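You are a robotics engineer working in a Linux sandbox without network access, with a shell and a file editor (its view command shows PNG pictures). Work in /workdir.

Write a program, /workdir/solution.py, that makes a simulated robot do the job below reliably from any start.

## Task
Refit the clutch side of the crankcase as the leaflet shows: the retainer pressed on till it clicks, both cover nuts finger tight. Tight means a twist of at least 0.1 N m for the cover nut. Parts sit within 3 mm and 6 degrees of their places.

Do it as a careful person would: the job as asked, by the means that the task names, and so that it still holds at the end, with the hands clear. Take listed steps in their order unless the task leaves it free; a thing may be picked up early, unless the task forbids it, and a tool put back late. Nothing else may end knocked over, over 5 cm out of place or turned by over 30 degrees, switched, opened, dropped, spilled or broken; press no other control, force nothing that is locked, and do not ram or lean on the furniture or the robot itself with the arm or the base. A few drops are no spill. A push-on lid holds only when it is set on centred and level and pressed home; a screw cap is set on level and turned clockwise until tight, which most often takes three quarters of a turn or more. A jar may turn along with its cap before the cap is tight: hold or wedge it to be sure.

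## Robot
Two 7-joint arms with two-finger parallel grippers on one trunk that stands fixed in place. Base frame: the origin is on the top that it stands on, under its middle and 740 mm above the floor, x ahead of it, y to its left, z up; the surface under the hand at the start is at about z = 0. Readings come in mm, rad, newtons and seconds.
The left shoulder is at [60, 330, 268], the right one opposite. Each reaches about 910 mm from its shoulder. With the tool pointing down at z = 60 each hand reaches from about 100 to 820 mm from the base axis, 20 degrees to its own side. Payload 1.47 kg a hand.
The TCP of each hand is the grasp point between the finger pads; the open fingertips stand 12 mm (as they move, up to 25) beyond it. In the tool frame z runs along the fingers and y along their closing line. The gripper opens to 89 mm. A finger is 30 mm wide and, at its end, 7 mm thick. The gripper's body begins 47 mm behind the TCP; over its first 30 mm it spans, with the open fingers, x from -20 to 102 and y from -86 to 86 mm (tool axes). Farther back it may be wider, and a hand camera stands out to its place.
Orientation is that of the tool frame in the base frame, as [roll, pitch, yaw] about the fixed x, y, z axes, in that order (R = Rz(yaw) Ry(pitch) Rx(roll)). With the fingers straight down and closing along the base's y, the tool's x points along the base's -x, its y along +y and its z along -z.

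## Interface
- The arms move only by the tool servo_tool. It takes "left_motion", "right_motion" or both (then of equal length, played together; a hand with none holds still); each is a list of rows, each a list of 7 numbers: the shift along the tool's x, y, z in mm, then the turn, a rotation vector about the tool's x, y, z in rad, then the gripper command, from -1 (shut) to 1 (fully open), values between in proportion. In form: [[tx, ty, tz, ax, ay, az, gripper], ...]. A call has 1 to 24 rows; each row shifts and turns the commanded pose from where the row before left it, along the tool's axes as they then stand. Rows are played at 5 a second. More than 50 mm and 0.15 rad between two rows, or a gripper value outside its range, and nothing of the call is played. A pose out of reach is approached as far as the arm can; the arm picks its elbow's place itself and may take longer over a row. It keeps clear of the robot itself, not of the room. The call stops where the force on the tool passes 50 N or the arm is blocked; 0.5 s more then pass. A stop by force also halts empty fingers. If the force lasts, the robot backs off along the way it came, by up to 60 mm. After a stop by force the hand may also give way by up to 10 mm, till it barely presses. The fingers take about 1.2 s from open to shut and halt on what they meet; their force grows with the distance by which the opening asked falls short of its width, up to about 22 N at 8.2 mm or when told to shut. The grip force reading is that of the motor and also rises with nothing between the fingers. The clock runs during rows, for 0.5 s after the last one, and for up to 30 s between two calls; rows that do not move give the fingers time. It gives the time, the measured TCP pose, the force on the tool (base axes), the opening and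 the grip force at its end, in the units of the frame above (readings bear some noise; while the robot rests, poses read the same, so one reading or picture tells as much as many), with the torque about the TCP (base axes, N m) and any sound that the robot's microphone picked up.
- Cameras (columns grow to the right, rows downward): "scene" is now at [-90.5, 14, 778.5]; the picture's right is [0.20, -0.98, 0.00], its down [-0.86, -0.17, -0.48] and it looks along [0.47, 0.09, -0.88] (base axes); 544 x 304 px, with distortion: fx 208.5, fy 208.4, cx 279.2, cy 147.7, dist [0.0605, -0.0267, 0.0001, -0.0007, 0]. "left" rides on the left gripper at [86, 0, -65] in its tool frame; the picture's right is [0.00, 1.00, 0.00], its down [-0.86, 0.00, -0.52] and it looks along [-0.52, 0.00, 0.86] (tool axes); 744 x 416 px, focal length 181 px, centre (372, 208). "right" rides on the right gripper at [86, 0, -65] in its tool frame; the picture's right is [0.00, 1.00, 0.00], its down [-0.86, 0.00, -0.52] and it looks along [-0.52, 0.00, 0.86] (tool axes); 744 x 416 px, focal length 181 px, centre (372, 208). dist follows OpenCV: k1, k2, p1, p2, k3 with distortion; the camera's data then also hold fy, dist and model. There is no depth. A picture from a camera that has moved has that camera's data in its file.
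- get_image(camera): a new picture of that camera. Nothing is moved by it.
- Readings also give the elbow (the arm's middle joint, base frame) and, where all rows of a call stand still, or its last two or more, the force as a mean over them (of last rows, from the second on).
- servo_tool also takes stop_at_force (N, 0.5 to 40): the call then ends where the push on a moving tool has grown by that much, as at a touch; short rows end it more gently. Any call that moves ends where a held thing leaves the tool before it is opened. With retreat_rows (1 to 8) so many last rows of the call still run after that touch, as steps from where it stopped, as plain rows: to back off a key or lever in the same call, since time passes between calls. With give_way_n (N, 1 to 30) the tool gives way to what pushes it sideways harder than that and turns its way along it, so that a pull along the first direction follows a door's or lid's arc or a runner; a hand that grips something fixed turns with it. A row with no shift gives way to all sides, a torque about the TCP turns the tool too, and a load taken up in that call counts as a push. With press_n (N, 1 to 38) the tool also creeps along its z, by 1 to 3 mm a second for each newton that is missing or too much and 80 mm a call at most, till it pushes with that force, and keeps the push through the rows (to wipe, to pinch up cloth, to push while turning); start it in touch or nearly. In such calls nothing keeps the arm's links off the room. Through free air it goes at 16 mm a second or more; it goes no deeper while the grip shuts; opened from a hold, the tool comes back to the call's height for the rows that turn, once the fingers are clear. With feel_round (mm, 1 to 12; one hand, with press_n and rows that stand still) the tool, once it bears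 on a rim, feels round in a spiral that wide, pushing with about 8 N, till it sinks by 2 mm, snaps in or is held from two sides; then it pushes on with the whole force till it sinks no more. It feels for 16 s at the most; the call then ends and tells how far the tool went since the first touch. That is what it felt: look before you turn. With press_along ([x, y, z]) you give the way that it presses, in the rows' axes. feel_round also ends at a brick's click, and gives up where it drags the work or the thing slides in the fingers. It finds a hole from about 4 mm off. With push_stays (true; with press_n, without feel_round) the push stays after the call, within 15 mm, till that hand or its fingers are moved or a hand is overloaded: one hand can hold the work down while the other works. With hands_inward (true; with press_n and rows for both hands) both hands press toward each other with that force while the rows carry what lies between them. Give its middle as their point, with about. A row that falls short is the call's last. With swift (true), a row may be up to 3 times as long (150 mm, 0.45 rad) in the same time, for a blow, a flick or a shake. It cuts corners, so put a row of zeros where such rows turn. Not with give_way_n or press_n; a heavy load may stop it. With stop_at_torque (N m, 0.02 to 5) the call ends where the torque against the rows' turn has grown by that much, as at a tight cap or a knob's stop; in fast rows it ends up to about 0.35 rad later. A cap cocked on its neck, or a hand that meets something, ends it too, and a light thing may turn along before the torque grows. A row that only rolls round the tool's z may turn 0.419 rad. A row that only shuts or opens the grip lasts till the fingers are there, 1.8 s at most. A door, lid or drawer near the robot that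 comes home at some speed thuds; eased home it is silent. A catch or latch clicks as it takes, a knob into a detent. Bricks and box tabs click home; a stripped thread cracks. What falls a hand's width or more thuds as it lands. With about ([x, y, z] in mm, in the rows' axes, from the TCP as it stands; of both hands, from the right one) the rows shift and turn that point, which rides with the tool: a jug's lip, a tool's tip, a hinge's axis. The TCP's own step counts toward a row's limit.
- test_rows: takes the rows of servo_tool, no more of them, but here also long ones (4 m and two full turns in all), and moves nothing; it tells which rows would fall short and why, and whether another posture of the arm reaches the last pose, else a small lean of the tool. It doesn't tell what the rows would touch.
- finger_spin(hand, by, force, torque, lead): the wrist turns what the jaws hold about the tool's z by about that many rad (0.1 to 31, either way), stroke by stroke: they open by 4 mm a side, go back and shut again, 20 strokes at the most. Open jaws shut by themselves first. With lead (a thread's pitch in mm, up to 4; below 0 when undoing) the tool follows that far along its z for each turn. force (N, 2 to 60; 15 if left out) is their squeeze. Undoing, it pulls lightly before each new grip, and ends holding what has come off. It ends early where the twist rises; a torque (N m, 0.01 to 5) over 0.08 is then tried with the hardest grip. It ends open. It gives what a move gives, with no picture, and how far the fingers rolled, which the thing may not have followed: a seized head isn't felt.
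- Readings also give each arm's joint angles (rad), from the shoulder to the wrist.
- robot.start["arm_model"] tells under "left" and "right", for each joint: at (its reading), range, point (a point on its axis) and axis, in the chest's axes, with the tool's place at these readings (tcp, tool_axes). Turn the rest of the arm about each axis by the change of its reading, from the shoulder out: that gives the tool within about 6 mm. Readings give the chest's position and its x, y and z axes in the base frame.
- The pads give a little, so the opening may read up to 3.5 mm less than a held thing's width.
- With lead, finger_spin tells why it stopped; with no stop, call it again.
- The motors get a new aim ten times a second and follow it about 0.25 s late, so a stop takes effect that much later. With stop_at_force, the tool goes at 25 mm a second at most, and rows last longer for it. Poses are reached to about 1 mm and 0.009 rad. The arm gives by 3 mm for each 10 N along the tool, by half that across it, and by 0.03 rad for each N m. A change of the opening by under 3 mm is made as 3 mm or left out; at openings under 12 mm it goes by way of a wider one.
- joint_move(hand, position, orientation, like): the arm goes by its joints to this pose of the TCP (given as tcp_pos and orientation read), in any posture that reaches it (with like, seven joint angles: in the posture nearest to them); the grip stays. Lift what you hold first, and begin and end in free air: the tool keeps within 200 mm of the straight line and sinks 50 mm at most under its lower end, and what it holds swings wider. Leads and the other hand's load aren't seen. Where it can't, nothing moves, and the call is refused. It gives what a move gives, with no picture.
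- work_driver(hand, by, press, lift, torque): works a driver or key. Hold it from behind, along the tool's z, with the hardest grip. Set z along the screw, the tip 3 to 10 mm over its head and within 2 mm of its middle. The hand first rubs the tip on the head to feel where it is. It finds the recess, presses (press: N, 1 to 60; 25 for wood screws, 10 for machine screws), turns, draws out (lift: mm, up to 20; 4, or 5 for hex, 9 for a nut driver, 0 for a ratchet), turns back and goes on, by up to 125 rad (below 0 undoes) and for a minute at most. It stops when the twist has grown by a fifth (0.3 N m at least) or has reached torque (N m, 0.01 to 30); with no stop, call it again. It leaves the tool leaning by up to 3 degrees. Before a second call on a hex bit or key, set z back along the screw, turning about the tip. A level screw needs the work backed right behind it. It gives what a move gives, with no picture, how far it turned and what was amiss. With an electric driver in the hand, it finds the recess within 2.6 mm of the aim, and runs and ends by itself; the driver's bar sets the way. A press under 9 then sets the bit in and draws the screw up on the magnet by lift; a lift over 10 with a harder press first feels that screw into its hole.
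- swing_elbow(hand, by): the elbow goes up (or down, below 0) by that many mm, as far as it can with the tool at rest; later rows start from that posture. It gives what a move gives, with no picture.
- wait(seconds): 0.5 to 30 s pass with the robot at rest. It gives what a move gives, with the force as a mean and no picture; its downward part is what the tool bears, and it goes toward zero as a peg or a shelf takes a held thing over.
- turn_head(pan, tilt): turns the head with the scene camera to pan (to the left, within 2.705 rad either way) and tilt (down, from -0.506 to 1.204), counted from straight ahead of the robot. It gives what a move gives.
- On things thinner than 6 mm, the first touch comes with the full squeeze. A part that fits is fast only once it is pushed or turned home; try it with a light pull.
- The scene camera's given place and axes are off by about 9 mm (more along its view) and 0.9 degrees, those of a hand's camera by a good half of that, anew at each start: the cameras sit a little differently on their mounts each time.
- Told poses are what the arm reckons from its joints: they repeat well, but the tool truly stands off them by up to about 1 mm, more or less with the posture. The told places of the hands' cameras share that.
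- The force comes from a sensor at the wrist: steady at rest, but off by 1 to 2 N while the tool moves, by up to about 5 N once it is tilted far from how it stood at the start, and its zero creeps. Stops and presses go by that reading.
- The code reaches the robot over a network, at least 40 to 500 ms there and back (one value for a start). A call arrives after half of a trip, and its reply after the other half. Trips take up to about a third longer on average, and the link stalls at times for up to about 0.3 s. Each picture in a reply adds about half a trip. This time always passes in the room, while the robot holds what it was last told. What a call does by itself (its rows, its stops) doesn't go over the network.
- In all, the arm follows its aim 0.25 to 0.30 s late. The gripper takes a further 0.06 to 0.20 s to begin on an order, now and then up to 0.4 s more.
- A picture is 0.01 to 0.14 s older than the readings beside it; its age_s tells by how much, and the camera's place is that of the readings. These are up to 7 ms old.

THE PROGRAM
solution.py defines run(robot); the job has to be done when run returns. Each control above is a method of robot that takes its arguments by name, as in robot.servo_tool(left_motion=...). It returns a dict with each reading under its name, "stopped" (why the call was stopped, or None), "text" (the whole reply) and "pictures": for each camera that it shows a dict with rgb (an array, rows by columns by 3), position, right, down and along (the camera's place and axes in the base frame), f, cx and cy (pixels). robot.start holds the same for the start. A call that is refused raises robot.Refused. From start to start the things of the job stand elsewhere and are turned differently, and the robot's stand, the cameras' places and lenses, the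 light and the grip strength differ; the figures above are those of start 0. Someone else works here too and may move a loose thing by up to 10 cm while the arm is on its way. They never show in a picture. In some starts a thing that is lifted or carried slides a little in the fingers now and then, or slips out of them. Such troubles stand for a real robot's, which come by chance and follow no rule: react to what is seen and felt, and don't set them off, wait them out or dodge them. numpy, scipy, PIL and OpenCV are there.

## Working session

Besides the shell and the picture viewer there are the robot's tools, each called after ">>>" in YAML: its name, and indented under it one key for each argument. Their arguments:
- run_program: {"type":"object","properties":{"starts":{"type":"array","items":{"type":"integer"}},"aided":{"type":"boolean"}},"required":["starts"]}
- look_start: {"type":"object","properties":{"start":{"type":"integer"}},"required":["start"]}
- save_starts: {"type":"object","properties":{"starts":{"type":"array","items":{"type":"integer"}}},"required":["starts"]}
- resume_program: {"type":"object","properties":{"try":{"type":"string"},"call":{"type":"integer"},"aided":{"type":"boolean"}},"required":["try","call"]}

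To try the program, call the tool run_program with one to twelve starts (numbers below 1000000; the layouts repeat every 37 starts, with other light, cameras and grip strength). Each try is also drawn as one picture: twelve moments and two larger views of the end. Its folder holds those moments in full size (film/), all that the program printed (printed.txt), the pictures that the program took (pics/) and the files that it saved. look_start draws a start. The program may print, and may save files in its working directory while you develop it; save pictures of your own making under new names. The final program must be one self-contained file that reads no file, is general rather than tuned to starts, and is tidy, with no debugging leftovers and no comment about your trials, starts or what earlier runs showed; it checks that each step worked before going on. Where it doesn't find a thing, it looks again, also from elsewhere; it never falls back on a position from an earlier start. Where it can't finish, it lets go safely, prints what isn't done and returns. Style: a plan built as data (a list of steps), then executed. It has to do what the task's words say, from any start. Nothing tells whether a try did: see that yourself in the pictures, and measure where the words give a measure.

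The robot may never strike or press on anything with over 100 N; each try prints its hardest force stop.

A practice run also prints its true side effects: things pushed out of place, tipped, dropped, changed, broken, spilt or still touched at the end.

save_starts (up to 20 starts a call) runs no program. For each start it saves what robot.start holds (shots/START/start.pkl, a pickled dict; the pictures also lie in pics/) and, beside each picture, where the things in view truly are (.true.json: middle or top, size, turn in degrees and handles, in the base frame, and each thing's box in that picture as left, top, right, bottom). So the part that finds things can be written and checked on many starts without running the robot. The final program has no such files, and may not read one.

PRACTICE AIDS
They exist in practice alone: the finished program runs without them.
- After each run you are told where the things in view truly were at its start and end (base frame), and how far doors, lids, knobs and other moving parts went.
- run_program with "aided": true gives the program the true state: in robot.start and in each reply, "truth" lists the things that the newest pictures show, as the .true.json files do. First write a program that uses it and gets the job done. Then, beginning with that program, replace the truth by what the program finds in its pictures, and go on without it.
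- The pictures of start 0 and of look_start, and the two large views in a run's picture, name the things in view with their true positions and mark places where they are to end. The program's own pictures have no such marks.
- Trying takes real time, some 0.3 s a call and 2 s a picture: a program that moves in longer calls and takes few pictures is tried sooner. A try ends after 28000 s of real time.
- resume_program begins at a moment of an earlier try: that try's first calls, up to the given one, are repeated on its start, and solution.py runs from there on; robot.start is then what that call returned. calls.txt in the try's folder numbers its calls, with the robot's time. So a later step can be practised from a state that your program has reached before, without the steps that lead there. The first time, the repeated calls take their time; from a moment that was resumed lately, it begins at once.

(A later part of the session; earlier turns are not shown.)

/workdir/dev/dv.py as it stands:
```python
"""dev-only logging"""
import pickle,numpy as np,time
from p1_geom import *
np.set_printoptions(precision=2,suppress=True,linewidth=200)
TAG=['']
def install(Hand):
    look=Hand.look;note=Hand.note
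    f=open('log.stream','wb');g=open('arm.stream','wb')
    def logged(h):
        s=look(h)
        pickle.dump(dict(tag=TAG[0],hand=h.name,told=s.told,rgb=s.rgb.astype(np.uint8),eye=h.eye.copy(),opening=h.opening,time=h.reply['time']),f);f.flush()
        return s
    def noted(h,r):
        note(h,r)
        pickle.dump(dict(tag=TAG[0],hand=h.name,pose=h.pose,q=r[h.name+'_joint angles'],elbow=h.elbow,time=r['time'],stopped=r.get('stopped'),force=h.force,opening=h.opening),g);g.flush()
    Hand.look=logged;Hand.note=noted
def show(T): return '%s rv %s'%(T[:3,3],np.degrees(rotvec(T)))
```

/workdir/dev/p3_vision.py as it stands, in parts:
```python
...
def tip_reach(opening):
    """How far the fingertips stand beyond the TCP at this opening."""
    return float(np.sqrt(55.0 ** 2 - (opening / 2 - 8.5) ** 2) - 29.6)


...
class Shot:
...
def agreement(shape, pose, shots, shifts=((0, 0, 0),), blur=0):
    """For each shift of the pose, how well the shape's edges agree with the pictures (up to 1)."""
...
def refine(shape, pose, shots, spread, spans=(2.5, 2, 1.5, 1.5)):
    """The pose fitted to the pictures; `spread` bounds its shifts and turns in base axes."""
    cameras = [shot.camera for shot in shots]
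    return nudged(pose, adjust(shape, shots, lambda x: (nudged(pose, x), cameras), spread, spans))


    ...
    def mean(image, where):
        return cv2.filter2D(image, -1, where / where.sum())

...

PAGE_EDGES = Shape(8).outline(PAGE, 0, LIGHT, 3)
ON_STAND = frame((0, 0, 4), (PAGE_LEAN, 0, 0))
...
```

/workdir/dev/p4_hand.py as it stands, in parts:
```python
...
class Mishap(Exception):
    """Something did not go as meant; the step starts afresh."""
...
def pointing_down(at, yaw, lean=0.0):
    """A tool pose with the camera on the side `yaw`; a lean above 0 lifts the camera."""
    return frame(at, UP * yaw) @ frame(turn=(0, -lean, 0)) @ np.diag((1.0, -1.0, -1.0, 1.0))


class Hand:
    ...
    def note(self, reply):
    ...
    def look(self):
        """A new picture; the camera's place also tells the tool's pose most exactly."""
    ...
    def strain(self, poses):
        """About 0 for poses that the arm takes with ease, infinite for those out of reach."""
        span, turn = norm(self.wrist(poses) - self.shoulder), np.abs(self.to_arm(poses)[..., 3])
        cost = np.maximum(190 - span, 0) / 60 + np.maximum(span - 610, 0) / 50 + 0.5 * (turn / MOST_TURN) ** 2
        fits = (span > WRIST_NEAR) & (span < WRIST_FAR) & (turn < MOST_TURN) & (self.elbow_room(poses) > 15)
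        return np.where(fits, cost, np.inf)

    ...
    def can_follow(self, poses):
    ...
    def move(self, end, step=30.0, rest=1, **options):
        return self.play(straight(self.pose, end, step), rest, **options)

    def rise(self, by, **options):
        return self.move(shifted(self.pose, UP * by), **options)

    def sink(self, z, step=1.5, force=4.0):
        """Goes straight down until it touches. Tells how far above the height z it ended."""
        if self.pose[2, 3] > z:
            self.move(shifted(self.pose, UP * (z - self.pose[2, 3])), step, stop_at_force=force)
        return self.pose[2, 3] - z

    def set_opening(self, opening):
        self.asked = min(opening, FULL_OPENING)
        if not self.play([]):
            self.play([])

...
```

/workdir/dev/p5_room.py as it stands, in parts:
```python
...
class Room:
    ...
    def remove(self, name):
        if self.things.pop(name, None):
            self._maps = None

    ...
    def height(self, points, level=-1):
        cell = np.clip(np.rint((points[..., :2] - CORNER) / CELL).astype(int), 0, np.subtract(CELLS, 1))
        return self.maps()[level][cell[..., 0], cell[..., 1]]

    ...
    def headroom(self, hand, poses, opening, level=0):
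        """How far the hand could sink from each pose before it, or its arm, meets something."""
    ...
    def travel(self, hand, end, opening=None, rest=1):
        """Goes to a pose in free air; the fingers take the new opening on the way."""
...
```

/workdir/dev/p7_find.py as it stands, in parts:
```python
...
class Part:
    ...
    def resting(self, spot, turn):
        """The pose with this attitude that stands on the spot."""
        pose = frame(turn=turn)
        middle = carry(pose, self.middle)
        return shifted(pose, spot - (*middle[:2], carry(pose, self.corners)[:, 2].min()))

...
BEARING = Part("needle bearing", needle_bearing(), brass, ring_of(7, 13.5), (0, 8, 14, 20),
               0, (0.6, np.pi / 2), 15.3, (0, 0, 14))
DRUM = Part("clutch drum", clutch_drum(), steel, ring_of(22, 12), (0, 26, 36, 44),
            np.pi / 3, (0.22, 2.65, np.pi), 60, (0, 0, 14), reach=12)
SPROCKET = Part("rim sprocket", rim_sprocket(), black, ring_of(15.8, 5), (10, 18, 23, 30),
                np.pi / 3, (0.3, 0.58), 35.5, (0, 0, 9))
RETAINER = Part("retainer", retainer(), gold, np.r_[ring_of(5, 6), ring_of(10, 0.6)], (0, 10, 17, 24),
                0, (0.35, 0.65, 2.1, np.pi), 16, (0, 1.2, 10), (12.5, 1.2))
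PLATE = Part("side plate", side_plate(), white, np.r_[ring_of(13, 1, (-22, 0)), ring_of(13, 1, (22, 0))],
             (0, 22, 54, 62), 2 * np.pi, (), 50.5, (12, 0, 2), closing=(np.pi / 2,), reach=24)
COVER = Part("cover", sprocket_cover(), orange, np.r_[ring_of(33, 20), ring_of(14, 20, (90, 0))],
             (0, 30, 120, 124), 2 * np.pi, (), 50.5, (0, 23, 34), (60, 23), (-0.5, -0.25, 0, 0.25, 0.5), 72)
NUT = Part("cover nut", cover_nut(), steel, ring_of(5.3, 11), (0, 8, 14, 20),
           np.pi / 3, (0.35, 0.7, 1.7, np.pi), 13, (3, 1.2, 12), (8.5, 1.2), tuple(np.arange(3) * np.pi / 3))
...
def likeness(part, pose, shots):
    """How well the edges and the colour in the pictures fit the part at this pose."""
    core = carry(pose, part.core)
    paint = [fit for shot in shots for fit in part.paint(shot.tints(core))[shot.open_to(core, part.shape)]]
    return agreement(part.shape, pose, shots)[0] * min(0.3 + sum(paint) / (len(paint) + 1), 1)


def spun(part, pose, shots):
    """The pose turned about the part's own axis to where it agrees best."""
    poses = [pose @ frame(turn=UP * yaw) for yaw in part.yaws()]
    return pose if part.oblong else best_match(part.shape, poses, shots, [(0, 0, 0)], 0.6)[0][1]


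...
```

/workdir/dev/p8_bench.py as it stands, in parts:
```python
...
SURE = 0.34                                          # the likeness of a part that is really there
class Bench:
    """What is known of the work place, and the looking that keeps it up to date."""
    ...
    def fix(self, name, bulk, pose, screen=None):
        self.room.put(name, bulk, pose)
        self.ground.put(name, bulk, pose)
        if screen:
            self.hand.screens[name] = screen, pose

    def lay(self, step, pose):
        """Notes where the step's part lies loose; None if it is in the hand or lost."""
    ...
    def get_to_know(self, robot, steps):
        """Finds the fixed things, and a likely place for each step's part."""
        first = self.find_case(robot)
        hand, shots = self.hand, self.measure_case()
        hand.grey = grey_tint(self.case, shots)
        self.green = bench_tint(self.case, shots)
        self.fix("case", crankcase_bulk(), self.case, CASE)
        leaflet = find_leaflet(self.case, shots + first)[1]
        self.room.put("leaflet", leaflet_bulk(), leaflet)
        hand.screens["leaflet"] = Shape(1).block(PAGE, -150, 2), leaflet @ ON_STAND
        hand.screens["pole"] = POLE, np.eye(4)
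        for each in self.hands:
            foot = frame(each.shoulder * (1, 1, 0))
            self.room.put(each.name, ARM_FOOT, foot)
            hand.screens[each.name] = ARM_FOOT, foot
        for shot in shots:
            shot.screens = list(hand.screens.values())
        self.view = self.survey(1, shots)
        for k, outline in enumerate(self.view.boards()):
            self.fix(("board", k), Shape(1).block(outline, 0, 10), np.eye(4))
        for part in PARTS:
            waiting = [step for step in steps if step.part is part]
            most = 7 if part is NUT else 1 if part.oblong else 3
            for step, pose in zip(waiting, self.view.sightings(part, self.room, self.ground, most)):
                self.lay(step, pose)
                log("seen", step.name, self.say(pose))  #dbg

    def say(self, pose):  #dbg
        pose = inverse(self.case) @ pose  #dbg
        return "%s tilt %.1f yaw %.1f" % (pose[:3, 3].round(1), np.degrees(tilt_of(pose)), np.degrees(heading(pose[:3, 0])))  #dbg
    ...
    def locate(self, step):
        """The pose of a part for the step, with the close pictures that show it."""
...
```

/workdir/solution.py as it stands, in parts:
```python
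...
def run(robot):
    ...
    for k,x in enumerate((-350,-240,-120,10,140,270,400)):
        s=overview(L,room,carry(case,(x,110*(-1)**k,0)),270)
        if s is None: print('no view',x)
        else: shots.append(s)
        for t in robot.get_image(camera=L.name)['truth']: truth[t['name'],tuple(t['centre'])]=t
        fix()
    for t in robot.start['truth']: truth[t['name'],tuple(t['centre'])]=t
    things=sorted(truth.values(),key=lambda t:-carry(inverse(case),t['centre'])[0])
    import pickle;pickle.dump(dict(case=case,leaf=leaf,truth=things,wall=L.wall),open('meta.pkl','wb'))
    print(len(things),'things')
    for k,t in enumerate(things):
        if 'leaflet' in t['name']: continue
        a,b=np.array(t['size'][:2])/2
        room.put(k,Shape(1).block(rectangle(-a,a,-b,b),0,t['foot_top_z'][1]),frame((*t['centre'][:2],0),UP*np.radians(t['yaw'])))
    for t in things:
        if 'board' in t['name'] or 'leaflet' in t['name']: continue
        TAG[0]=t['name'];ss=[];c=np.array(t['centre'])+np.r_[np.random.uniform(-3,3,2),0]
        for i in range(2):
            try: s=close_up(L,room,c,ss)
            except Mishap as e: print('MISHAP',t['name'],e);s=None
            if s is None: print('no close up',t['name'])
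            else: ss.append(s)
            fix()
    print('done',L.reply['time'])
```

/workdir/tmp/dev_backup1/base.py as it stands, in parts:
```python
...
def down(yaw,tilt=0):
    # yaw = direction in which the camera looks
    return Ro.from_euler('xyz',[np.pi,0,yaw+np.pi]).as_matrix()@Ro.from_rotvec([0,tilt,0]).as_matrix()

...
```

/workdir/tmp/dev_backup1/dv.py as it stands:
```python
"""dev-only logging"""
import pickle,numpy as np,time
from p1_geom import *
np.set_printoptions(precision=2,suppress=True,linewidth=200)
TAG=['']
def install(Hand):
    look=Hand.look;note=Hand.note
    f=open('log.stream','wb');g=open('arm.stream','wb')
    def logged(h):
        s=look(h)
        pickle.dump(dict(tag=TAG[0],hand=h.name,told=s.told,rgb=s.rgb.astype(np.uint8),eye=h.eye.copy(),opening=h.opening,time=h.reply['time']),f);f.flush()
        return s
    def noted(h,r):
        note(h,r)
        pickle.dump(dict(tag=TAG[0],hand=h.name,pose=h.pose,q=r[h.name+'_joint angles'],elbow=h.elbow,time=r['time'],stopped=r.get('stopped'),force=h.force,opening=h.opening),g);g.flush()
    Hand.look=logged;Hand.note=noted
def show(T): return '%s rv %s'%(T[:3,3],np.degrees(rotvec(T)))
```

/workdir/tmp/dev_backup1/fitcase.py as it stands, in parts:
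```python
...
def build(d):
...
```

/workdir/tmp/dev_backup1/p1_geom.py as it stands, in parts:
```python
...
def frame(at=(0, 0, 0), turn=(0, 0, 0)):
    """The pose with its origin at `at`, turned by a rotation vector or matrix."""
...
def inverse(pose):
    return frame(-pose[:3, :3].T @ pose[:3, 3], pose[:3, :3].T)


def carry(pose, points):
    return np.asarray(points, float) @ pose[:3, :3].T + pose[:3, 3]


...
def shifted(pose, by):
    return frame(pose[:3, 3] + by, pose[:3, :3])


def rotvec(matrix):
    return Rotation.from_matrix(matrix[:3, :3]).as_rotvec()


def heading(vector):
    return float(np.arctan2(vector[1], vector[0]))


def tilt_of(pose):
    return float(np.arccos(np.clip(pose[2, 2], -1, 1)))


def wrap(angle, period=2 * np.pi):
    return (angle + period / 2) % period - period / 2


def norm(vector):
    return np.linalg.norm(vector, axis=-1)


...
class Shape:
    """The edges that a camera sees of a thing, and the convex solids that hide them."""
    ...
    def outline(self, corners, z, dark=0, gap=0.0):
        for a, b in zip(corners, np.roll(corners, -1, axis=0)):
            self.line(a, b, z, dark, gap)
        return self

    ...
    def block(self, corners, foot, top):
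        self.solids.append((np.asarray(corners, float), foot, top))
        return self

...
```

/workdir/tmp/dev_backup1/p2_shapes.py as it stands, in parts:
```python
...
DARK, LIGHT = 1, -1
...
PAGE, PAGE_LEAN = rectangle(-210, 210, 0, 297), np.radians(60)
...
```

```bash
cd /workdir/dev; cat > p9_grip.py <<'E'
from p8_bench import *
#---
# ---------------------------------------------------------------- how to grip

LEAST_LEAN, MOST_LEAN = -0.6, 1.15           # of the tool, at the bench
LEVEL = 0.05                                 # a part that tilts less than this counts as level
DETOUR = 4.0                                 # the cost of setting a part down to grip it anew
JAW_PLAY = 14.0                              # by which the open fingers are wider than the part


@dataclass(eq=False)
class Load:
    part: Part
    held: np.ndarray                         # the part's pose in the tool's frame
    width: float

    def lean(self):
        """The tool's lean at which the part is level."""
        return float(np.arctan2(self.held[0, 2], -self.held[2, 2]))


@dataclass(eq=False)
class Grip:
    held: np.ndarray
    width: float                             # of the part where the fingers meet it
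    opening: float                           # of the fingers before they close
    spare: float                             # how much higher the fingers would still hold it
    direct: bool                             # whether the part can go straight to its seat


def bite(part, leans, asides, depths):
    """For each grip: the share of the part's flank between the pads, and whether they reach its skirt."""
    half, foot, top = part.flanks
    radius, rim = part.skirt

    def covered(across, up, margin):
        x = np.outer(np.cos(leans), across) + np.outer(np.sin(leans), up) - asides[:, None]
        z = np.outer(np.sin(leans), across) - np.outer(np.cos(leans), up) - depths[:, None]
        return (np.abs(x) < 15 + margin) & (z < margin)

    across, up = np.meshgrid(np.linspace(-half, half, 5), (np.arange(10) - 4.5) / 10 * (top - foot))
    chord = np.linspace(-1, 1, 9) * np.sqrt(max(radius ** 2 - part.width ** 2 / 4, 0))
    skirt = covered(chord, np.full(9, rim - (foot + top) / 2), 0.9).any(1) & (radius > 0)
    return covered(across.ravel(), up.ravel(), 0).mean(1), skirt


def grips_on(part, pose):
    """Tool poses in the part's frame that grip it, with their leans, widths, spare depths and costs."""
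    half, foot, top = part.flanks
    tilted = tilt_of(pose) > LEVEL
    free = not part.closing or (tilted and part.small)
    ways = heading(pose[2]) * tilted + np.arange(12) * np.pi / 12 if free else part.closing
    turns = [(way + side, lean) for way in ways for side in (np.pi / 2, -np.pi / 2) for lean in np.arange(-4, 25) * 0.15]
    frames = np.array([pointing_down(UP * (foot + top) / 2, *turn) for turn in turns])
    world = pose @ frames
    lean, roll = np.arctan2(world[:, 2, 0], -world[:, 2, 2]), np.abs(world[:, 2, 1])
    usable = np.flatnonzero((lean > LEAST_LEAN - 0.01) & (lean < MOST_LEAN) & (roll < (0.2 if free else 0.4)))
    k, aside, depth = np.reshape(np.meshgrid(usable, (0, -5, 5, -10, 10), np.arange(-3, 11.0)), (3, -1))
    k = k.astype(int)
    against = np.array(turns)[k, 1]
    share, skirt = bite(part, against, aside, depth)
    spare = sum(bite(part, against, aside, depth - less)[0] > 0.25 for less in range(1, 8))
    widths = np.where(skirt, 2 * part.skirt[0], part.width)
    costs = (3 * (1 - share) + np.abs(aside) / 8 + 1.2 * np.abs(lean[k]) + 4 * roll[k] + 2 * skirt
             + 8 * np.maximum(against - MOST_LEAN, 0) + 0.1 * np.abs(depth - (top - foot) / 2 - 1.5))
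    keep = (share > 0.25) & (widths < 70)
    grips = frames[k][keep]
    tips = np.array([tip_reach(width) for width in widths[keep]])
    grips[:, :3, 3] += grips[:, :3, 0] * aside[keep, None] + grips[:, :3, 2] * (depth[keep] - tips)[:, None]
    return grips, against[keep], widths[keep], spare[keep], costs[keep]
E
cat > p10_job.py <<'E'
from p9_grip import *
#---
# ---------------------------------------------------------------- the job

@dataclass(eq=False)
class Step:
    name: str
    part: Part
    seat: tuple                              # where the part's foot belongs, on the crankcase
    entry: float                             # the foot's height where it meets the shaft or stud
    finish: str                              # "slide", "click" or "screw"
    feeler: tuple                            # where (x), how far open and how high the fingers feel it
    drop: float = 0.0                        # how far above its seat it may be let go
    keyed_to: str = ""                       # the step whose part gives the turn


PLAN = [
    Step("needle bearing on the shaft", BEARING, (0, 0, 66.3), 84.5, "slide", (0, 13, 81)),
    Step("clutch drum on the bearing", DRUM, (0, 0, 55), 71, "slide", (0, 32, 69)),
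    Step("rim sprocket on the splines", SPROCKET, (0, 0, 69), 84.5, "slide", (0, 29, 78),
         keyed_to="clutch drum on the bearing"),
    Step("retainer pressed on", RETAINER, (0, 0, 81), 84.5, "click", (0, 0, 91)),
    Step("side plate on the studs", PLATE, (90, 0, 70), 103, "slide", (90, 33, 72), drop=9),
    Step("cover on the studs", COVER, (0, 0, 72), 103, "slide", (90, 24, 95)),
    Step("first cover nut tight", NUT, (STUDS[0], 0, 95), 103, "screw", (STUDS[0], 9, 107)),
    Step("second cover nut tight", NUT, (STUDS[1], 0, 95), 103, "screw", (STUDS[1], 9, 107)),
]
MOST_TRIES = 7
THREAD_PITCH, NUT_TWIST = 1.25, 0.2          # mm, N m


class Fitter:
    def __init__(self, robot, bench):
        self.robot, self.bench, self.hand, self.room = robot, bench, bench.hand, bench.room
        self.fitted = {}                     # by the step's name: the pose of its part
        self.failed = []                     # tool poses at which a grip came to nothing

    # ------------------------------------------------------------ picking up and setting down

    def seats(self, step):
        """All poses at which the step's part is at home."""
        case, period = self.bench.case, step.part.period
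        if step.part is NUT or not period:
            period = np.pi / 12
        turn = heading(self.fitted[step.keyed_to][:, 0]) - heading(case[:, 0]) if step.keyed_to else 0
        return np.array([case @ frame(step.seat, UP * (turn + yaw)) for yaw in np.arange(0, 6.28, period)])

    def seat_efforts(self, step, grips):
        """For each grip and each seat, how hard it is to set the part there."""
        tools = (self.seats(step)[None] @ grips[:, None]).reshape(-1, 4, 4)
        efforts = self.room.effort(self.hand, tools, [step.part.width + 9], -step.drop - 1)
        return efforts.reshape(len(grips), -1)

    def choose_grip(self, step, pose, direct):
        """The best grip that the arm can get to."""
        hand, room, part = self.hand, self.room, step.part
        grips, leans, widths, spares, costs = grips_on(part, pose)
        tools = pose @ grips
        direct = direct & (widths == part.width) & (part.oblong or (tilt_of(pose) < LEVEL) & (leans == 0))
        costs += hand.strain(tools)
        for failed in self.failed:
            costs += 1.5 * (norm(tools[:, :3, 3] - failed[:3, 3]) < 25) * (tools[:, :3, 1] @ failed[:3, 1]) ** 8
        order = np.argsort(costs + DETOUR * ~direct)
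        order = order[np.isfinite(costs[order])]
        flat = part is PLATE and pose[2, 3] < self.bench.ground.height(pose[:3, 3]) + 2
        for batch in np.array_split(order, len(order) // 900 + 1):
            if not len(batch):
                break
            efforts = np.full((len(batch), 2), np.inf)
            for width in np.unique(widths[batch]):
                same = widths[batch] == width
                for column, play in enumerate((JAW_PLAY, JAW_PLAY / 2)):
                    effort = room.effort(hand, tools[batch[same]], [width + 3, width + play], -3 if flat else 1.2)
                    efforts[same, column] = effort + column
            total, later = costs[batch] + efforts.min(1), np.full(len(batch), DETOUR)
            hopeful = [k for k in np.argsort(total) if direct[batch[k]] and np.isfinite(total[k])][:150]
            if hopeful:
                later[hopeful] = np.minimum(self.seat_efforts(step, grips[batch[hopeful]]).min(1), DETOUR)
            total += later
            for _ in range(10):
                k = total.argmin()
                if not np.isfinite(total[k]):
                    break
                tool, width = tools[batch[k]], widths[batch[k]]
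                opening = width + JAW_PLAY / (1 + efforts[k].argmin())
                route = room.route(hand, shifted(tool, 35 * UP), opening)
                if route and hand.can_follow(route + [tool]):
                    log("  grip", "cost %.2f" % total[k], "lean %.2f" % leans[batch[k]], "tool", self.bench.say(tool), "held", inverse(grips[batch[k]])[:3, 3], "open", opening, "direct", later[k] < DETOUR)  #dbg
                    return Grip(inverse(grips[batch[k]]), width, opening, spares[batch[k]], later[k] < DETOUR)
                total[np.abs(tools[batch, :3, :3] - tool[:3, :3]).max((1, 2)) < 0.2] = np.inf
        raise Mishap("no grip on it is in reach")

    def seen_again(self, part, pose, shots):
        """The pose of a resting part, corrected by the newest picture."""
        shot = self.hand.look()
        if tilt_of(pose) < LEVEL:
            seen = refine(part.shape, pose, [shot], (2, 2, 0, 0, 0, 0.05 * bool(part.period)))
        else:
            seen = refine(part.shape, pose, shots + [shot], (2, 2, 2, 0.05, 0.05, 0.05))
        log("  again", seen[:3, 3] - pose[:3, 3], round(likeness(part, seen, [shot]), 2))  #dbg
        return seen, likeness(part, seen, [shot])

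    def pick_up(self, step):
        """Takes a part for the step. Tells whether it is held so that it can go to its seat."""
        hand, bench, part = self.hand, self.bench, step.part
        pose, shots = bench.locate(step)
        if tilt_of(pose) < LEVEL and not part.oblong:
            pose = frame(pose[:3, 3], UP * heading(pose[:, 0]))
        on_seat = pose[2, 3] > 50 and norm((pose[:3, 3] - carry(bench.case, step.seat))[:2]) < 25
        bench.lay(step, None)
        try:
            grip = self.choose_grip(step, pose, not on_seat)
        finally:
            bench.lay(step, pose)
        self.room.travel(hand, shifted(pose @ inverse(grip.held), 35 * UP), grip.opening, rest=2)
        pose, score = self.seen_again(part, pose, shots)
        if score < 0.5 * SURE:
            raise Mishap("it is no longer where it was")
        tool = pose @ inverse(grip.held)
        self.failed.append(tool)
        hand.move(shifted(tool, UP * (hand.pose[2, 3] - tool[2, 3])), rest=0)
        hand.sink(tool[2, 3] + 8, 4, 5)
        if hand.reply["stopped"] or hand.sink(tool[2, 3]) > 1.5 or hand.reply["stopped"]:
            log("  touched", hand.pose[2, 3] - tool[2, 3], hand.force, "spare", grip.spare)  #dbg
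            hand.rise(tip_reach(grip.width) - tip_reach(grip.opening) + 0.4 + 0.3 * max(hand.force[2], 0))
            if hand.pose[2, 3] - tool[2, 3] > grip.spare + 1:
                raise Mishap("something is in the fingers' way")
        hand.set_opening(0)
        log("  shut", hand.opening, hand.pose[:3, 3] - tool[:3, 3], hand.force)  #dbg
        if not part.width - 3.5 < hand.opening < grip.width + 3.5:
            hand.set_opening(grip.opening)
            raise Mishap("the fingers missed it")
        self.failed.pop()
        pose = shifted(pose, hand.pose[:3, 1] * ((hand.pose @ grip.held - pose)[:3, 3] @ hand.pose[:3, 1]))
        pose = self.seen_again(part, pose, shots)[0]
        hand.load = Load(part, inverse(hand.pose) @ pose, min(hand.opening, part.width))
        log("  held", hand.load.held[:3, 3])  #dbg
        bench.lay(step, None)
        if not hand.rise(25, step=6, stop_at_force=15):
            raise Mishap("it does not come free")
        if on_seat:
            self.doubt_step_before(step)
        return grip.direct

    def doubt_step_before(self, step):
        self.doubted = PLAN[max(PLAN.index(step) - 1, 0)]

    def set_down(self, step):
        """Sets the held part down level, on a bare spot where it is easy to grip."""
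        hand, room, view, load = self.hand, self.room, self.bench.view, self.hand.load
        bare = ndimage.binary_closing(view.green, np.ones((3, 3))) & (room.height(view.points) == 0)
        clear = ndimage.distance_transform_edt(bare) * CELL
        into_view = inverse(self.bench.case)

        def clearance(points):
            cell = (carry(into_view, points)[..., :2] - carry(into_view, view.points[0, 0])[:2]) / CELL
            return ndimage.map_coordinates(clear, np.moveaxis(cell, -1, 0), order=0)

        spots = view.points[::14, ::14][clear[::14, ::14] > 30]
        lean = np.clip(load.lean(), LEAST_LEAN, MOST_LEAN)
        tools, costs = [], []
        for yaw in np.arange(12) * np.pi / 6:
            tool = pointing_down((0, 0, 0), yaw, lean)
            part = load.part.resting(np.zeros(3), (tool @ load.held)[:3, :3])
            poses = np.tile(part @ inverse(load.held), (len(spots), 1, 1))
            poses[:, :3, 3] += spots
            room_round = clearance(spots[:, None] + carry(part, load.part.hull)).min(1)
            out = spots - hand.shoulder
            turned = wrap(heading(part[:, 0]) - np.arctan2(out[:, 1], out[:, 0])
                          - heading(self.bench.case[:, 0]) + heading(self.bench.case[:3, 3] - hand.shoulder))
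            tools.append(poses)
            costs.append(np.maximum(45 - room_round, 0) / 10 + 9 * (room_round < 4) + hand.strain(poses)
                         + np.abs(norm(out[:, :2]) - 420) / 200 + norm(spots - hand.pose[:3, 3]) / 300
                         + load.part.oblong * np.abs(turned))
        tools, costs = np.concatenate(tools), np.concatenate(costs)
        best = np.argsort(costs)[:400]
        tools = tools[best]
        tools[:, 2, 3] += np.maximum(0.5 - room.headroom(hand, tools, load.width), 0)
        costs = costs[best] + room.effort(hand, shifted_all(tools, 15), [FULL_OPENING], 0) + (tools[:, 2, 3] - tools[:, 2, 3].min()) / 3
        for _ in range(15):
            tool = tools[costs.argmin()]
            route = room.route(hand, shifted(tool, 20 * UP))
            if route and hand.can_follow(route + [tool]):
                break
            costs[(np.abs(tools[:, :3, :3] - tool[:3, :3]).max((1, 2)) < 0.2) & (norm(tools[:, :3, 3] - tool[:3, 3]) < 80)] = np.inf
        else:
            raise Mishap("there is no place to set it down")
        room.travel(hand, shifted(tool, 20 * UP))
        left = hand.sink(tool[2, 3] - 2, 2.5)
        log("  set down", self.bench.say(hand.pose @ load.held), "left", left, hand.force)  #dbg
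        self.bench.lay(step, hand.pose @ load.held)
        self.let_go(hand.opening + JAW_PLAY)

    def let_go(self, opening):
        self.hand.load = None
        self.hand.set_opening(opening)
        self.hand.rise(30, step=8)

    # ------------------------------------------------------------ fitting

    def foot(self):
        return (self.hand.pose @ self.hand.load.held)[2, 3]

    def lower(self, height):
        """Lowers the held part until it touches or its foot is at this height."""
        return self.hand.sink(self.hand.pose[2, 3] - self.foot() + height)

    def press(self, force, **options):
        """Presses the held part down. Tells whether it clicked."""
        self.hand.play([], rest=3, press_n=force, press_along=[float(x) for x in -self.hand.pose[2, :3]], **options)
        log("  press", force, options, self.bench.say(self.hand.pose @ self.hand.load.held), self.hand.reply["stopped"], [x for x in self.hand.reply["text"].split("\n") if "heard" in x or "went" in x])  #dbg
        return "snap" in self.hand.reply["text"] or "click" in self.hand.reply["text"]

    def line_up(self, step):
        """Brings the held part right over its seat."""
        hand, load, part = self.hand, self.hand.load, step.part
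        above, grip = UP * (step.entry - step.seat[2] + 10), inverse(load.held)
        seats, efforts = self.seats(step), self.seat_efforts(step, grip[None])[0]
        for k in np.argsort(efforts)[:8]:
            route = self.room.route(hand, shifted(seats[k] @ grip, above))
            if np.isfinite(efforts[k]) and route and hand.can_follow(route + [seats[k] @ grip]):
                break
        else:
            raise Mishap("the seat is out of reach with this grip")
        self.room.travel(hand, shifted(seats[k] @ grip, above), rest=2)
        shot, carried = hand.look(), hand.pose @ load.held
        spread = (2, 2, 1, 0.02, 0.02, 0.05) if part.oblong else (2, 2, 0, 0, 0, 0.05 * bool(part.period))
        seen = refine(part.shape, carried, [shot], spread)
        case = refine(CASE, self.bench.case, [shot], (1, 1, 0, 0, 0, 0.003))
        log("  hover", "slid", (inverse(hand.pose) @ seen - load.held)[:3, 3], np.degrees(rotvec(seen @ inverse(carried))), round(likeness(part, seen, [shot]), 2), "case", (case - self.bench.case)[:3, 3], round(agreement(CASE, case, [shot])[0], 2))  #dbg
        if norm(seen[:3, 3] - carried[:3, 3]) > 2.5 and not part.oblong or likeness(part, seen, [shot]) < 0.2:
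            raise Mishap("it has shifted in the fingers")
        load.held = inverse(hand.pose) @ seen
        seat = case @ inverse(self.bench.case) @ seats[k]
        hand.move(shifted(seat @ inverse(load.held), above - 7 * UP), 5)

    def slide(self, step):
        """Lowers the part over its shaft or studs, and feels for the way in where it catches."""
        home = step.seat[2] + step.drop + 3
        self.lower(step.seat[2] - 1)
        log("  lowered", self.bench.say(self.hand.pose @ self.hand.load.held), self.hand.force)  #dbg
        for force, width in ((8, 3), (10, 4), (12, 5)):
            if self.foot() < home:
                break
            self.press(force, feel_round=width)
            self.lower(step.seat[2] - 1)
        if self.foot() > home + 6 * step.part.oblong:
            raise Mishap("it does not go on")
        self.let_go(self.hand.opening + 9)

    def click(self, step):
        self.lower(step.seat[2])
        log("  lowered", self.bench.say(self.hand.pose @ self.hand.load.held), self.hand.force)  #dbg
        if not (self.press(16) or self.press(18, feel_round=3) or self.press(22, feel_round=4)):
            raise Mishap("no click was heard")
        self.let_go(self.hand.opening + 9)

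    def screw(self, step):
        hand = self.hand
        self.lower(step.entry - 2)
        log("  lowered", self.bench.say(self.hand.pose @ self.hand.load.held), self.hand.force)  #dbg
        held, hand.load = hand.load.held, None
        for _ in range(4):
            hand.note(self.robot.finger_spin(hand=hand.name, by=31, force=20, torque=NUT_TWIST, lead=THREAD_PITCH))
            log("  spin", self.bench.say(hand.pose @ held), hand.reply["stopped"], [x for x in hand.reply["text"].split("\n") if "rolled" in x or "heard" in x], hand.opening)  #dbg
            if hand.reply["stopped"]:
                break
        tight = "torque asked for" in (hand.reply["stopped"] or "")
        self.let_go(NUT.width + JAW_PLAY)
        if not tight:
            raise Mishap("it did not come tight")

    def check(self, step):
        """Looks at the fitted part and feels how high it stands."""
        hand, bench, part = self.hand, self.bench, step.part
        x, opening, top = step.feeler
        yaws = heading(bench.case[:, 0]) + np.arange(0, 6.28, np.pi if part.oblong else np.pi / 6)
        tools = np.array([pointing_down(carry(bench.case, (x, 0, top + tip_reach(opening))), yaw) for yaw in yaws])
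        tool = tools[np.argmin(hand.strain(tools) + norm(tools[:, :3, 0] - hand.pose[:3, 0]) / 4)]
        self.room.travel(hand, shifted(tool, UP * (112 - top)), 60, rest=2)
        shot, seat = hand.look(), self.seats(step)[0]
        pose = refine(part.shape, spun(part, seat, [shot]), [shot], (1, 1, 0, 0, 0, 0.05))
        score = likeness(part, pose, [shot])
        hand.set_opening(opening)
        hand.sink(tool[2, 3] + 5, 4, 5)
        proud = (hand.pose[2, 3] - tool[2, 3] if hand.reply["stopped"] else hand.sink(tool[2, 3] - 4, 1) - 4)
        log("  check", bench.say(pose), round(score, 2), "proud %.1f" % proud, hand.force, hand.opening)  #dbg
        hand.rise(115 - top, step=10)
        if score < 0.12 or abs(proud) > 2.5:
            raise Mishap("it does not sit right")
        pose = frame(seat[:3, 3], pose[:3, :3])
        self.fitted[step.name] = pose
        bench.lay(step, None)
        bench.fix(step, part.shape, pose, part.shape)

    def fit(self, step):
        for _ in range(4):
            if self.pick_up(step):
                break
            self.set_down(step)
        else:
            raise Mishap("it could not be gripped squarely")
        self.line_up(step)
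        self.bench.lay(step, self.seats(step)[0])
        self.room.remove(step)
        getattr(self, step.finish)(step)
        self.check(step)

    def recover(self, step):
        """Frees the hand after a mishap."""
        hand = self.hand
        if hand.load:
            hand.rise(max(step.entry + 10 - self.foot(), 0), step=6, stop_at_force=20)
            self.set_down(step)
        else:
            if step not in self.bench.loose:
                self.bench.lay(step, step.part.resting(hand.pose[:3, 3] * (1, 1, 0), np.eye(3)))
            hand.rise(35, step=10)


def shifted_all(poses, up):
    poses = poses.copy()
    poses[:, 2, 3] += up
    return poses


def run(robot):
    bench = Bench(robot)
    bench.get_to_know(robot, PLAN)
    fitter = Fitter(robot, bench)
    for step in PLAN:
        for _ in range(MOST_TRIES):
            try:
                log("STEP", step.name, round(fitter.hand.reply["time"]))  #dbg
                fitter.fit(step)
                break
            except (Mishap, robot.Refused) as trouble:
                print(f"{step.name}: {trouble}")
                fitter.recover(step)
        else:
            print("Not done:", step.name)
            break
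    fitter.hand.rise(100)
E
cat > build.py <<'E'
"""python build.py [final]: concatenates the parts into ../solution.py"""
import sys,re,glob
final='final' in sys.argv
files=sorted(glob.glob('/workdir/dev/p[0-9]*_*.py'),key=lambda f:int(re.search(r'/p(\d+)_',f).group(1)))
parts=[]
for f in files:
    s=open(f).read()
    if '#---\n' in s: s=s.split('#---\n',1)[1]
    parts.append(s.strip('\n')+'\n')
s='\n\n'.join(parts)
if final:
    s=''.join(l for l in s.splitlines(True) if '#dbg' not in l)
    assert 'log(' not in re.sub(r'np\.log\(','',s)
else:
    s+='''

import pickle
np.set_printoptions(precision=2,suppress=True,linewidth=200)
TAG=['']
def log(*a):
    if a[0]=='STEP': TAG[0]=a[1]
    print(*a,file=_dbg,flush=True)
_dbg=open('debug.txt','w');_print=print
def print(*a,**k):
    _print(*a,**k)
    if 'file' not in k: _print('!!',*a,file=_dbg,flush=True)
_f=open('log.stream','wb');_look=Hand.look
def _logged(h):
    s=_look(h)
    pickle.dump(dict(tag=TAG[0],hand=h.name,told=s.told,rgb=s.rgb.astype(np.uint8),eye=h.eye.copy(),opening=h.opening,time=h.reply['time'],held=h.load and h.load.held,grey=h.grey),_f);_f.flush()
    return s
Hand.look=_logged
'''
out=[a for a in sys.argv[1:] if a.endswith('.py')]
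open(out[0] if out else '/workdir/solution.py','w').write(s)
compile(s,'solution.py','exec');print(len(s.splitlines()),'lines')
E
cp ../solution.py ../tmp/collect_solution.py; python build.py; df -h /workdir | tail -1; du -sh /workdir/runs
```

```text
1705 lines
/dev/vda        252G  3.5G   78G   5% /
1.9G	/workdir/runs
```

>>> run_program:
  starts: [53]

```text
start 53: the program crashed; ended at 22 s after 8 calls; force stops 0; side effects: none; picture: runs/018_start53/film.png
truly, at the start (base frame, mm): needle bearing middle [644.0, 302.0, 7.0], turned -69.0 degrees; clutch drum middle [359.0, 427.0, 13.0], turned 20.0 degrees; rim sprocket middle [749.0, 442.0, 4.0], turned -101.0 degrees; steel side plate middle [234.0, 270.0, 23.0], turned -161.0 degrees; sprocket cover middle [344.0, -13.0, 18.0], turned -49.0 degrees; push-on retainer middle [387.0, 161.0, 5.0], turned -5.0 degrees; cover nut middle [457.0, 107.0, 6.0], turned 87.0 degrees; cover nut middle [362.0, 120.0, 6.0], turned -90.0 degrees; square parts board middle [624.0, 528.0, 8.0], turned -135.0 degrees; narrow parts board middle [192.0, 256.0, 11.0], turned -161.0 degrees
truly, at the end (base frame, mm): needle bearing middle [644.0, 302.0, 7.0], turned -69.0 degrees; clutch drum middle [359.0, 427.0, 13.0], turned 20.0 degrees; rim sprocket middle [749.0, 442.0, 4.0], turned -101.0 degrees; steel side plate middle [234.0, 270.0, 23.0], turned -161.0 degrees; sprocket cover middle [344.0, -13.0, 18.0], turned -49.0 degrees; push-on retainer middle [387.0, 161.0, 5.0], turned -5.0 degrees; cover nut middle [362.0, 120.0, 6.0], turned -90.0 degrees; square parts board middle [624.0, 528.0, 8.0], turned -135.0 degrees; narrow parts board middle [192.0, 256.0, 11.0], turned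 -161.0 degrees; clutch leaflet middle [733.0, 176.0, 133.0], turned -136.0 degrees
Traceback (most recent call last):
  File "solution.py", line 1673, in run
    bench.get_to_know(robot, PLAN)
    ~~~~~~~~~~~~~~~~~^^^^^^^^^^^^^
  File "solution.py", line 1183, in get_to_know
    leaflet = find_leaflet(self.case, shots + first)[1]
              ~~~~~~~~~~~~^^^^^^^^^^^^^^^^^^^^^^^^^^
  File "solution.py", line 532, in find_leaflet
    for _, pose in best_match(PAGE_EDGES, poses, shots, shifts, 2.5, 4):
                   ~~~~~~~~~~^^^^^^^^^^^^^^^^^^^^^^^^^^^^^^^^^^^^^^^^^^
  File "solution.py", line 409, in best_match
    scores = agreement(shape, pose, shots, shifts, blur)
  File "solution.py", line 386, in agreement
    points, normals, shades = shot.edges(shape, pose)
                              ~~~~~~~~~~^^^^^^^^^^^^^
  File "solution.py", line 343, in edges
    rows = shape.seen_from(carry(inverse(pose), self.camera[:3, 3]))
  File "solution.py", line 160, in seen_from
    return rows[self.shows(rows, eye)]
                ~~~~~~~~~~^^^^^^^^^^^
  File "solution.py", line 164, in shows
    return ~self.hides(rows[:, :3], eye) & ~(side_in_view & (np.abs(rows[:, 6]) == 2))
            ~~~~~~~~~~^^^^^^^^^^^^^^^^^^
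  File "solution.py", line 142, in hides
    out, limit = self.faces()
                 ~~~~~~~~~~^^
  File "solution.py", line 131, in faces
    most = max(len(corners) for corners, _, _ in self.solids) + 2
           ~~~^^^^^^^^^^^^^^^^^^^^^^^^^^^^^^^^^^^^^^^^^^^^^^^
ValueError: max() iterable argument is empty
```

```bash
cd /workdir/dev; python - <<'E'
def sub(f,a,b):
    s=open(f).read();assert s.count(a)==1,(f,a,s.count(a));open(f,'w').write(s.replace(a,b))
sub('p3_vision.py','PAGE_EDGES = Shape(8).outline(PAGE, 0, LIGHT, 3)','PAGE_EDGES = Shape(8).block(PAGE, -4, 0).outline(PAGE, 0, LIGHT, 3)')
sub('p8_bench.py','hand.screens["leaflet"] = Shape(1).block(PAGE, -150, 2), leaflet @ ON_STAND','hand.screens["leaflet"] = PAGE_EDGES, leaflet @ ON_STAND')
E
cat > ed.py <<'E'
def sub(f,a,b):
    import glob
    f=glob.glob('/workdir/dev/p%s_*.py'%f)[0]
    s=open(f).read();assert s.count(a)==1,(f,a,s.count(a));open(f,'w').write(s.replace(a,b))
def between(f,a,b,new):
    import glob
    f=glob.glob('/workdir/dev/p%s_*.py'%f)[0]
    s=open(f).read();assert s.count(a)==1,(f,a,s.count(a));i=s.index(a);j=s.index(b,i+1) if b else len(s);open(f,'w').write(s[:i]+new+s[j:])
E
python build.py
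```

```text
1705 lines
```

>>> run_program:
  starts: [53]

```text
start 53: the program ran to its end; ended at 876 s after 319 calls; force stops 0; side effects: none; picture: runs/019_start53/film.png
truly, at the start (base frame, mm): needle bearing middle [644.0, 302.0, 7.0], turned -69.0 degrees; clutch drum middle [359.0, 427.0, 13.0], turned 20.0 degrees; rim sprocket middle [749.0, 442.0, 4.0], turned -101.0 degrees; steel side plate middle [234.0, 270.0, 23.0], turned -161.0 degrees; sprocket cover middle [344.0, -13.0, 18.0], turned -49.0 degrees; push-on retainer middle [387.0, 161.0, 5.0], turned -5.0 degrees; cover nut middle [457.0, 107.0, 6.0], turned 87.0 degrees; cover nut middle [362.0, 120.0, 6.0], turned -90.0 degrees; square parts board middle [624.0, 528.0, 8.0], turned -135.0 degrees; narrow parts board middle [192.0, 256.0, 11.0], turned -161.0 degrees
truly, at the end (base frame, mm): sprocket cover middle [440.0, 364.0, 89.0], turned -135.0 degrees; cover nut middle [387.0, 313.0, 101.0], turned -170.0 degrees; cover nut middle [416.0, 341.0, 101.0], turned -48.0 degrees; narrow parts board middle [192.0, 256.0, 11.0], turned -161.0 degrees; clutch leaflet middle [733.0, 176.0, 133.0], turned -136.0 degrees; square parts board middle [624.0, 528.0, 8.0], turned -135.0 degrees
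cover on the studs: it left the fingers
```

```bash
cd /workdir; cat $(ls -d runs/* | tail -1)/debug.txt | cut -c1-250
```

```text
cal [np.float64(0.6975051722766269), np.float64(0.7119662694285216), np.float64(0.687553072790041)]
seen cover on the studs [371.6 162.9   1.2] tilt 0.6 yaw 85.5
seen side plate on the studs [247.4 -78.3  22.3] tilt 0.6 yaw -25.8
seen clutch drum on the bearing [  49.4 -100.8   -0.3] tilt 0.0 yaw 154.9
seen rim sprocket on the splines [-236.6  167.3    1.1] tilt 0.0 yaw 155.6
seen retainer pressed on [218.5 105.7  -0.9] tilt 0.0 yaw 133.4
seen needle bearing on the shaft [-63.8 189.2  -0.3] tilt 0.0 yaw 134.5
seen first cover nut tight [-78.4 -58.    9.2] tilt 21.9 yaw 156.6
seen second cover nut tight [265.8 116.1  -0.2] tilt 0.0 yaw 169.7
STEP needle bearing on the shaft 53
  inspect needle bearing 0.67 0.67 [-62.5 190.    0.2] tilt 0.0 yaw 133.9
  inspect needle bearing 0.7 0.66 [-62.5 190.    0.3] tilt 0.0 yaw 140.7
  grip cost 0.57 lean 0.00 tool [-62.5 190.   26.7] tilt 180.0 yaw 155.7 held [ 0.    0.   26.39] open 29.3 direct True
  again [-0.1  -0.24  0.  ] 0.61
  shut 15.8 [ 0.82 -0.12 -0.19] [ 0.3 -0.2  0. ]
  again [ 0.03 -0.8   0.  ] 0.5
  held [-0.89  0.7  26.16]
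  hover slid [-0.13 -0.19 -0.  ] [0. 0. 0.] 0.46 case [-0.06 -0.77  0.  ] 0.72
  lowered [ 1.   0.3 67.1] tilt 0.2 yaw 119.6 [-0.1 -0.2  0.7]
  check [ 0.3  0.1 66.3] tilt 0.0 yaw -0.1 0.33 proud -0.8 [0.1 0.  0.5] 13.0
STEP clutch drum on the bearing 124
  inspect clutch drum 0.75 0.75 [  48.6 -100.9   -0.5] tilt 0.0 yaw 154.3
  inspect clutch drum 0.72 0.6 [  48.6 -101.     0.2] tilt 0.0 yaw 154.3
  grip cost 1.02 lean 0.00 tool [  48.6 -101.    22.2] tilt 180.0 yaw -100.7 held [ 0.    0.   22.02] open 74.0 direct True
  again [0.67 0.09 0.  ] 0.64
  shut 58.0 [-0.14 -0.17  0.02] [-0.2 -0.1  0.5]
  again [0.4  0.57 0.  ] 0.5
  held [ 0.19  0.44 21.98]
  hover slid [0.07 0.02 0.  ] [-0.    0.    0.22] 0.36 case [ 0.31 -0.68  0.  ] 0.68
  lowered [-0.   0.7 55.5] tilt 0.1 yaw 60.0 [-0.5  0.   0.9]
  check [ 0.6  0.7 55. ] tilt 0.0 yaw 0.0 0.61 proud 0.2 [0.1 0.1 0.6] 31.7
STEP rim sprocket on the splines 177
  inspect rim sprocket 0.58 0.58 [-235.3  166.8    0. ] tilt 0.0 yaw 153.6
  inspect rim sprocket 0.65 0.63 [-235.5  166.8    0.1] tilt 0.0 yaw 154.0
  grip cost 1.35 lean 0.00 tool [-235.5  166.8   26.2] tilt 180.0 yaw 139.0 held [ 0.    0.   26.12] open 49.5 direct True
  again [ 0.11 -0.39  0.  ] 0.65
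  shut 34.9 [ 0.47 -0.59  0.22] [0.1 0.1 0.4]
  again [ 0.34 -0.3   0.  ] 0.53
  held [-0.21  0.47 26.69]
  hover slid [-0.05  0.02  0.  ] [-0.   -0.    0.21] 0.57 case [ 0.28 -0.86  0.  ] 0.68
  lowered [-0.2  0.7 68.6] tilt 0.4 yaw -179.8 [0.1 0.1 0.7]
  check [-0.   0.7 69. ] tilt 0.0 yaw 0.0 0.55 proud -0.4 [0.  0.2 0.6] 29.2
STEP retainer pressed on 227
  inspect retainer 0.72 0.72 [217.8 104.9  -0.1] tilt 0.5 yaw 132.2
  inspect retainer 0.66 0.49 [217.9 104.8  -0.7] tilt 0.0 yaw 139.7
  grip cost 0.89 lean 0.00 tool [217.9 104.8  27.3] tilt 180.0 yaw 109.7 held [ 0.  0. 28.] open 30.0 direct True
  again [-0.55 -0.26  0.  ] 0.64
  shut 16.9 [-0.45  0.23  0.05] [ 0.4 -0.1  0.3]
  again [-0.53 -0.16  0.  ] 0.43
  held [-0.01  0.45 28.23]
  hover slid [ 0.02 -0.01 -0.  ] [0. 0. 0.] 0.44 case [ 0.12 -1.08  0.  ] 0.67
  lowered [ 0.2  0.9 84. ] tilt 0.1 yaw -180.0 [ 0.2 -0.1  0.2]
  press 16 {} [ 0.9  0.5 79.8] tilt 0.2 yaw -179.9 None ['heard: snap']
  check [ 0.7  0.3 81. ] tilt 0.0 yaw -0.1 0.53 proud -0.5 [0.2 0.2 0.9] 0.0
STEP side plate on the studs 276
  inspect side plate 0.88 0.88 [246.5 -80.1  22.4] tilt 0.4 yaw -25.7
  inspect side plate 0.86 0.84 [246.5 -80.5  21.7] tilt 1.1 yaw -25.6
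  grip cost 2.11 lean 0.30 tool [241.8 -77.9  39.6] tilt 162.5 yaw -25.3 held [-0.3   0.   18.74] open 64.5 direct True
  again [0.1  0.24 0.  ] 0.83
  shut 50.8 [ 0.46 -0.62 -0.28] [0.  0.  0.6]
  again [-0.52  0.55  0.  ] 0.84
  held [-0.01  0.51 18.5 ]
  hover slid [ 0.    0.   -0.04] [-0.32 -0.63 -0.07] 0.76 case [-0.86  0.29  0.  ] 0.64
  lowered [90.9 -1.7 79.2] tilt 0.3 yaw -0.2 [0.  0.4 0.9]
  check [89.7 -1.5 70. ] tilt 0.0 yaw -0.6 0.43 proud -0.5 [-0.4  0.4  1.1] 32.4
STEP cover on the studs 325
  inspect cover 0.73 0.77 [371.4 159.9   1. ] tilt 0.7 yaw 85.6
  inspect cover 0.79 0.76 [371.7 159.4   0.2] tilt 0.4 yaw 85.5
  grip cost 0.91 lean 0.00 tool [371.5 159.6  47.5] tilt 179.6 yaw 146.9 held [ 0.    0.   47.29] open 64.5 direct True
  again [ 0.68 -1.13  0.  ] 0.75
  shut 50.4 [0.32 0.2  0.12] [-0.1 -0.1  0.1]
  again [-0.15 -0.36  0.  ] 0.69
  held [-0.42  0.54 47.61]
!! cover on the studs: it left the fingers
STEP cover on the studs 355
  inspect cover 0.19 0.23 [159.3 144.1   2. ] tilt 1.3 yaw -157.0
  inspect cover 0.21 0.23 [160.3 144.3   1.7] tilt 2.0 yaw -138.1
  inspect cover 0.79 0.79 [160.3 143.8   0.8] tilt 0.4 yaw 33.5
  inspect cover 0.8 0.71 [160.5 143.9   0.8] tilt 0.5 yaw 33.4
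  grip cost 0.68 lean 0.00 tool [160.1 144.   48. ] tilt 179.5 yaw 137.8 held [ 0.    0.   47.29] open 64.5 direct True
  again [ 0.23 -0.32  0.  ] 0.74
  shut 50.4 [-0.26 -0.26  0.47] [-0.4  0.2  0.6]
  again [ 0.05 -0.62  0.  ] 0.71
  held [ 0.5   0.44 47.74]
  hover slid [ 0.37  0.12 -0.16] [-0.29 -0.51 -0.1 ] 0.73 case [-0.25 -0.66  0.  ] 0.56
  lowered [-0.  -0.  72.2] tilt 0.0 yaw -0.1 [-0.1  0.1  0.9]
  check [ 0.2 -0.3 72. ] tilt 0.0 yaw -0.2 0.66 proud -0.3 [-0.4  0.6  1.2] 23.8
STEP first cover nut tight 426
  inspect cover nut 0.39 0.43 [164.3  57.   17.4] tilt 14.9 yaw 145.6
  inspect cover nut 0.13 -0.01 [159.3  58.9  23.7] tilt 0.0 yaw 156.6
  inspect cover nut 0.63 0.63 [265.8 116.4   3.1] tilt 0.0 yaw 173.1
  inspect cover nut 0.64 0.6 [265.3 116.    0.5] tilt 0.0 yaw 168.8
  grip cost 0.61 lean 0.00 tool [265.3 116.   28.4] tilt 180.0 yaw 78.8 held [ 0.    0.   27.96] open 27.0 direct True
  again [-0.52 -0.25  0.  ] 0.56
  shut 13.3 [0.05 0.2  0.36] [-0.2 -0.1  0.4]
  again [-0.56 -0.48  0.  ] 0.54
  held [ 0.01  0.56 28.42]
  hover slid [-0.22 -0.02  0.  ] [-0.    0.    0.42] 0.32 case [-0.38 -0.31  0.  ] 0.62
  lowered [ 70.2  -0.1 103.1] tilt 0.6 yaw -135.3 [0.1 0.4 0.4]
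  spin [69.1  0.3 99.7] tilt 0.6 yaw 23.8 None ['fingers rolled: 19.199'] 21.2
  spin [69.1 -0.1 97.8] tilt 1.2 yaw 23.2 None ['fingers rolled: 15.708'] 21.2
  spin [69.4 -0.8 97.3] tilt 1.5 yaw 86.2 the twist at the wrist rose to the torque asked for ['fingers rolled: 2.339'] 21.2
  check [70.2 -0.5 95. ] tilt 0.0 yaw 28.9 0.59 proud -0.4 [0.  0.2 0.8] 9.4
STEP second cover nut tight 642
  inspect cover nut 0.06 0.1 [ 276.5 -102.9   18. ] tilt 86.3 yaw -138.5
  inspect cover nut 0.01 0.01 [265.7 103.    0.1] tilt 0.0 yaw 149.9
  inspect cover nut 0.56 0.56 [200.  196.7   3.1] tilt 0.0 yaw -149.4
  inspect cover nut 0.58 0.54 [199.9 196.    0.7] tilt 0.0 yaw -148.9
  grip cost 0.67 lean 0.00 tool [199.9 196.   28.7] tilt 180.0 yaw 61.1 held [ 0.    0.   27.96] open 27.0 direct True
  again [-0.67 -0.44  0.  ] 0.6
  shut 13.3 [ 0.1  -0.17  0.3 ] [0.1 0.1 0.6]
  again [-0.58 -0.96  0.  ] 0.56
  held [ 0.45  0.56 28.2 ]
  hover slid [-0.2  -0.01  0.  ] [0.   0.   0.69] 0.23 case [-0.64  0.06  0.  ] 0.59
  lowered [110.2  -0.4 103.6] tilt 0.2 yaw -74.6 [0.7 0.4 0.3]
  spin [109.4  -1.3  99.8] tilt 1.6 yaw 85.0 None ['fingers rolled: 19.199'] 21.2
  spin [109.   -0.4  96.5] tilt 1.2 yaw 84.8 None ['fingers rolled: 15.708'] 21.2
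  spin [110.   -0.7  95.4] tilt 1.0 yaw -156.7 the twist at the wrist rose to the torque asked for ['fingers rolled: 3.334'] 20.5
  check [110.2  -0.8  95. ] tilt 0.0 yaw 30.0 0.55 proud -0.3 [-0.1 -0.1  0.6] 9.7
```

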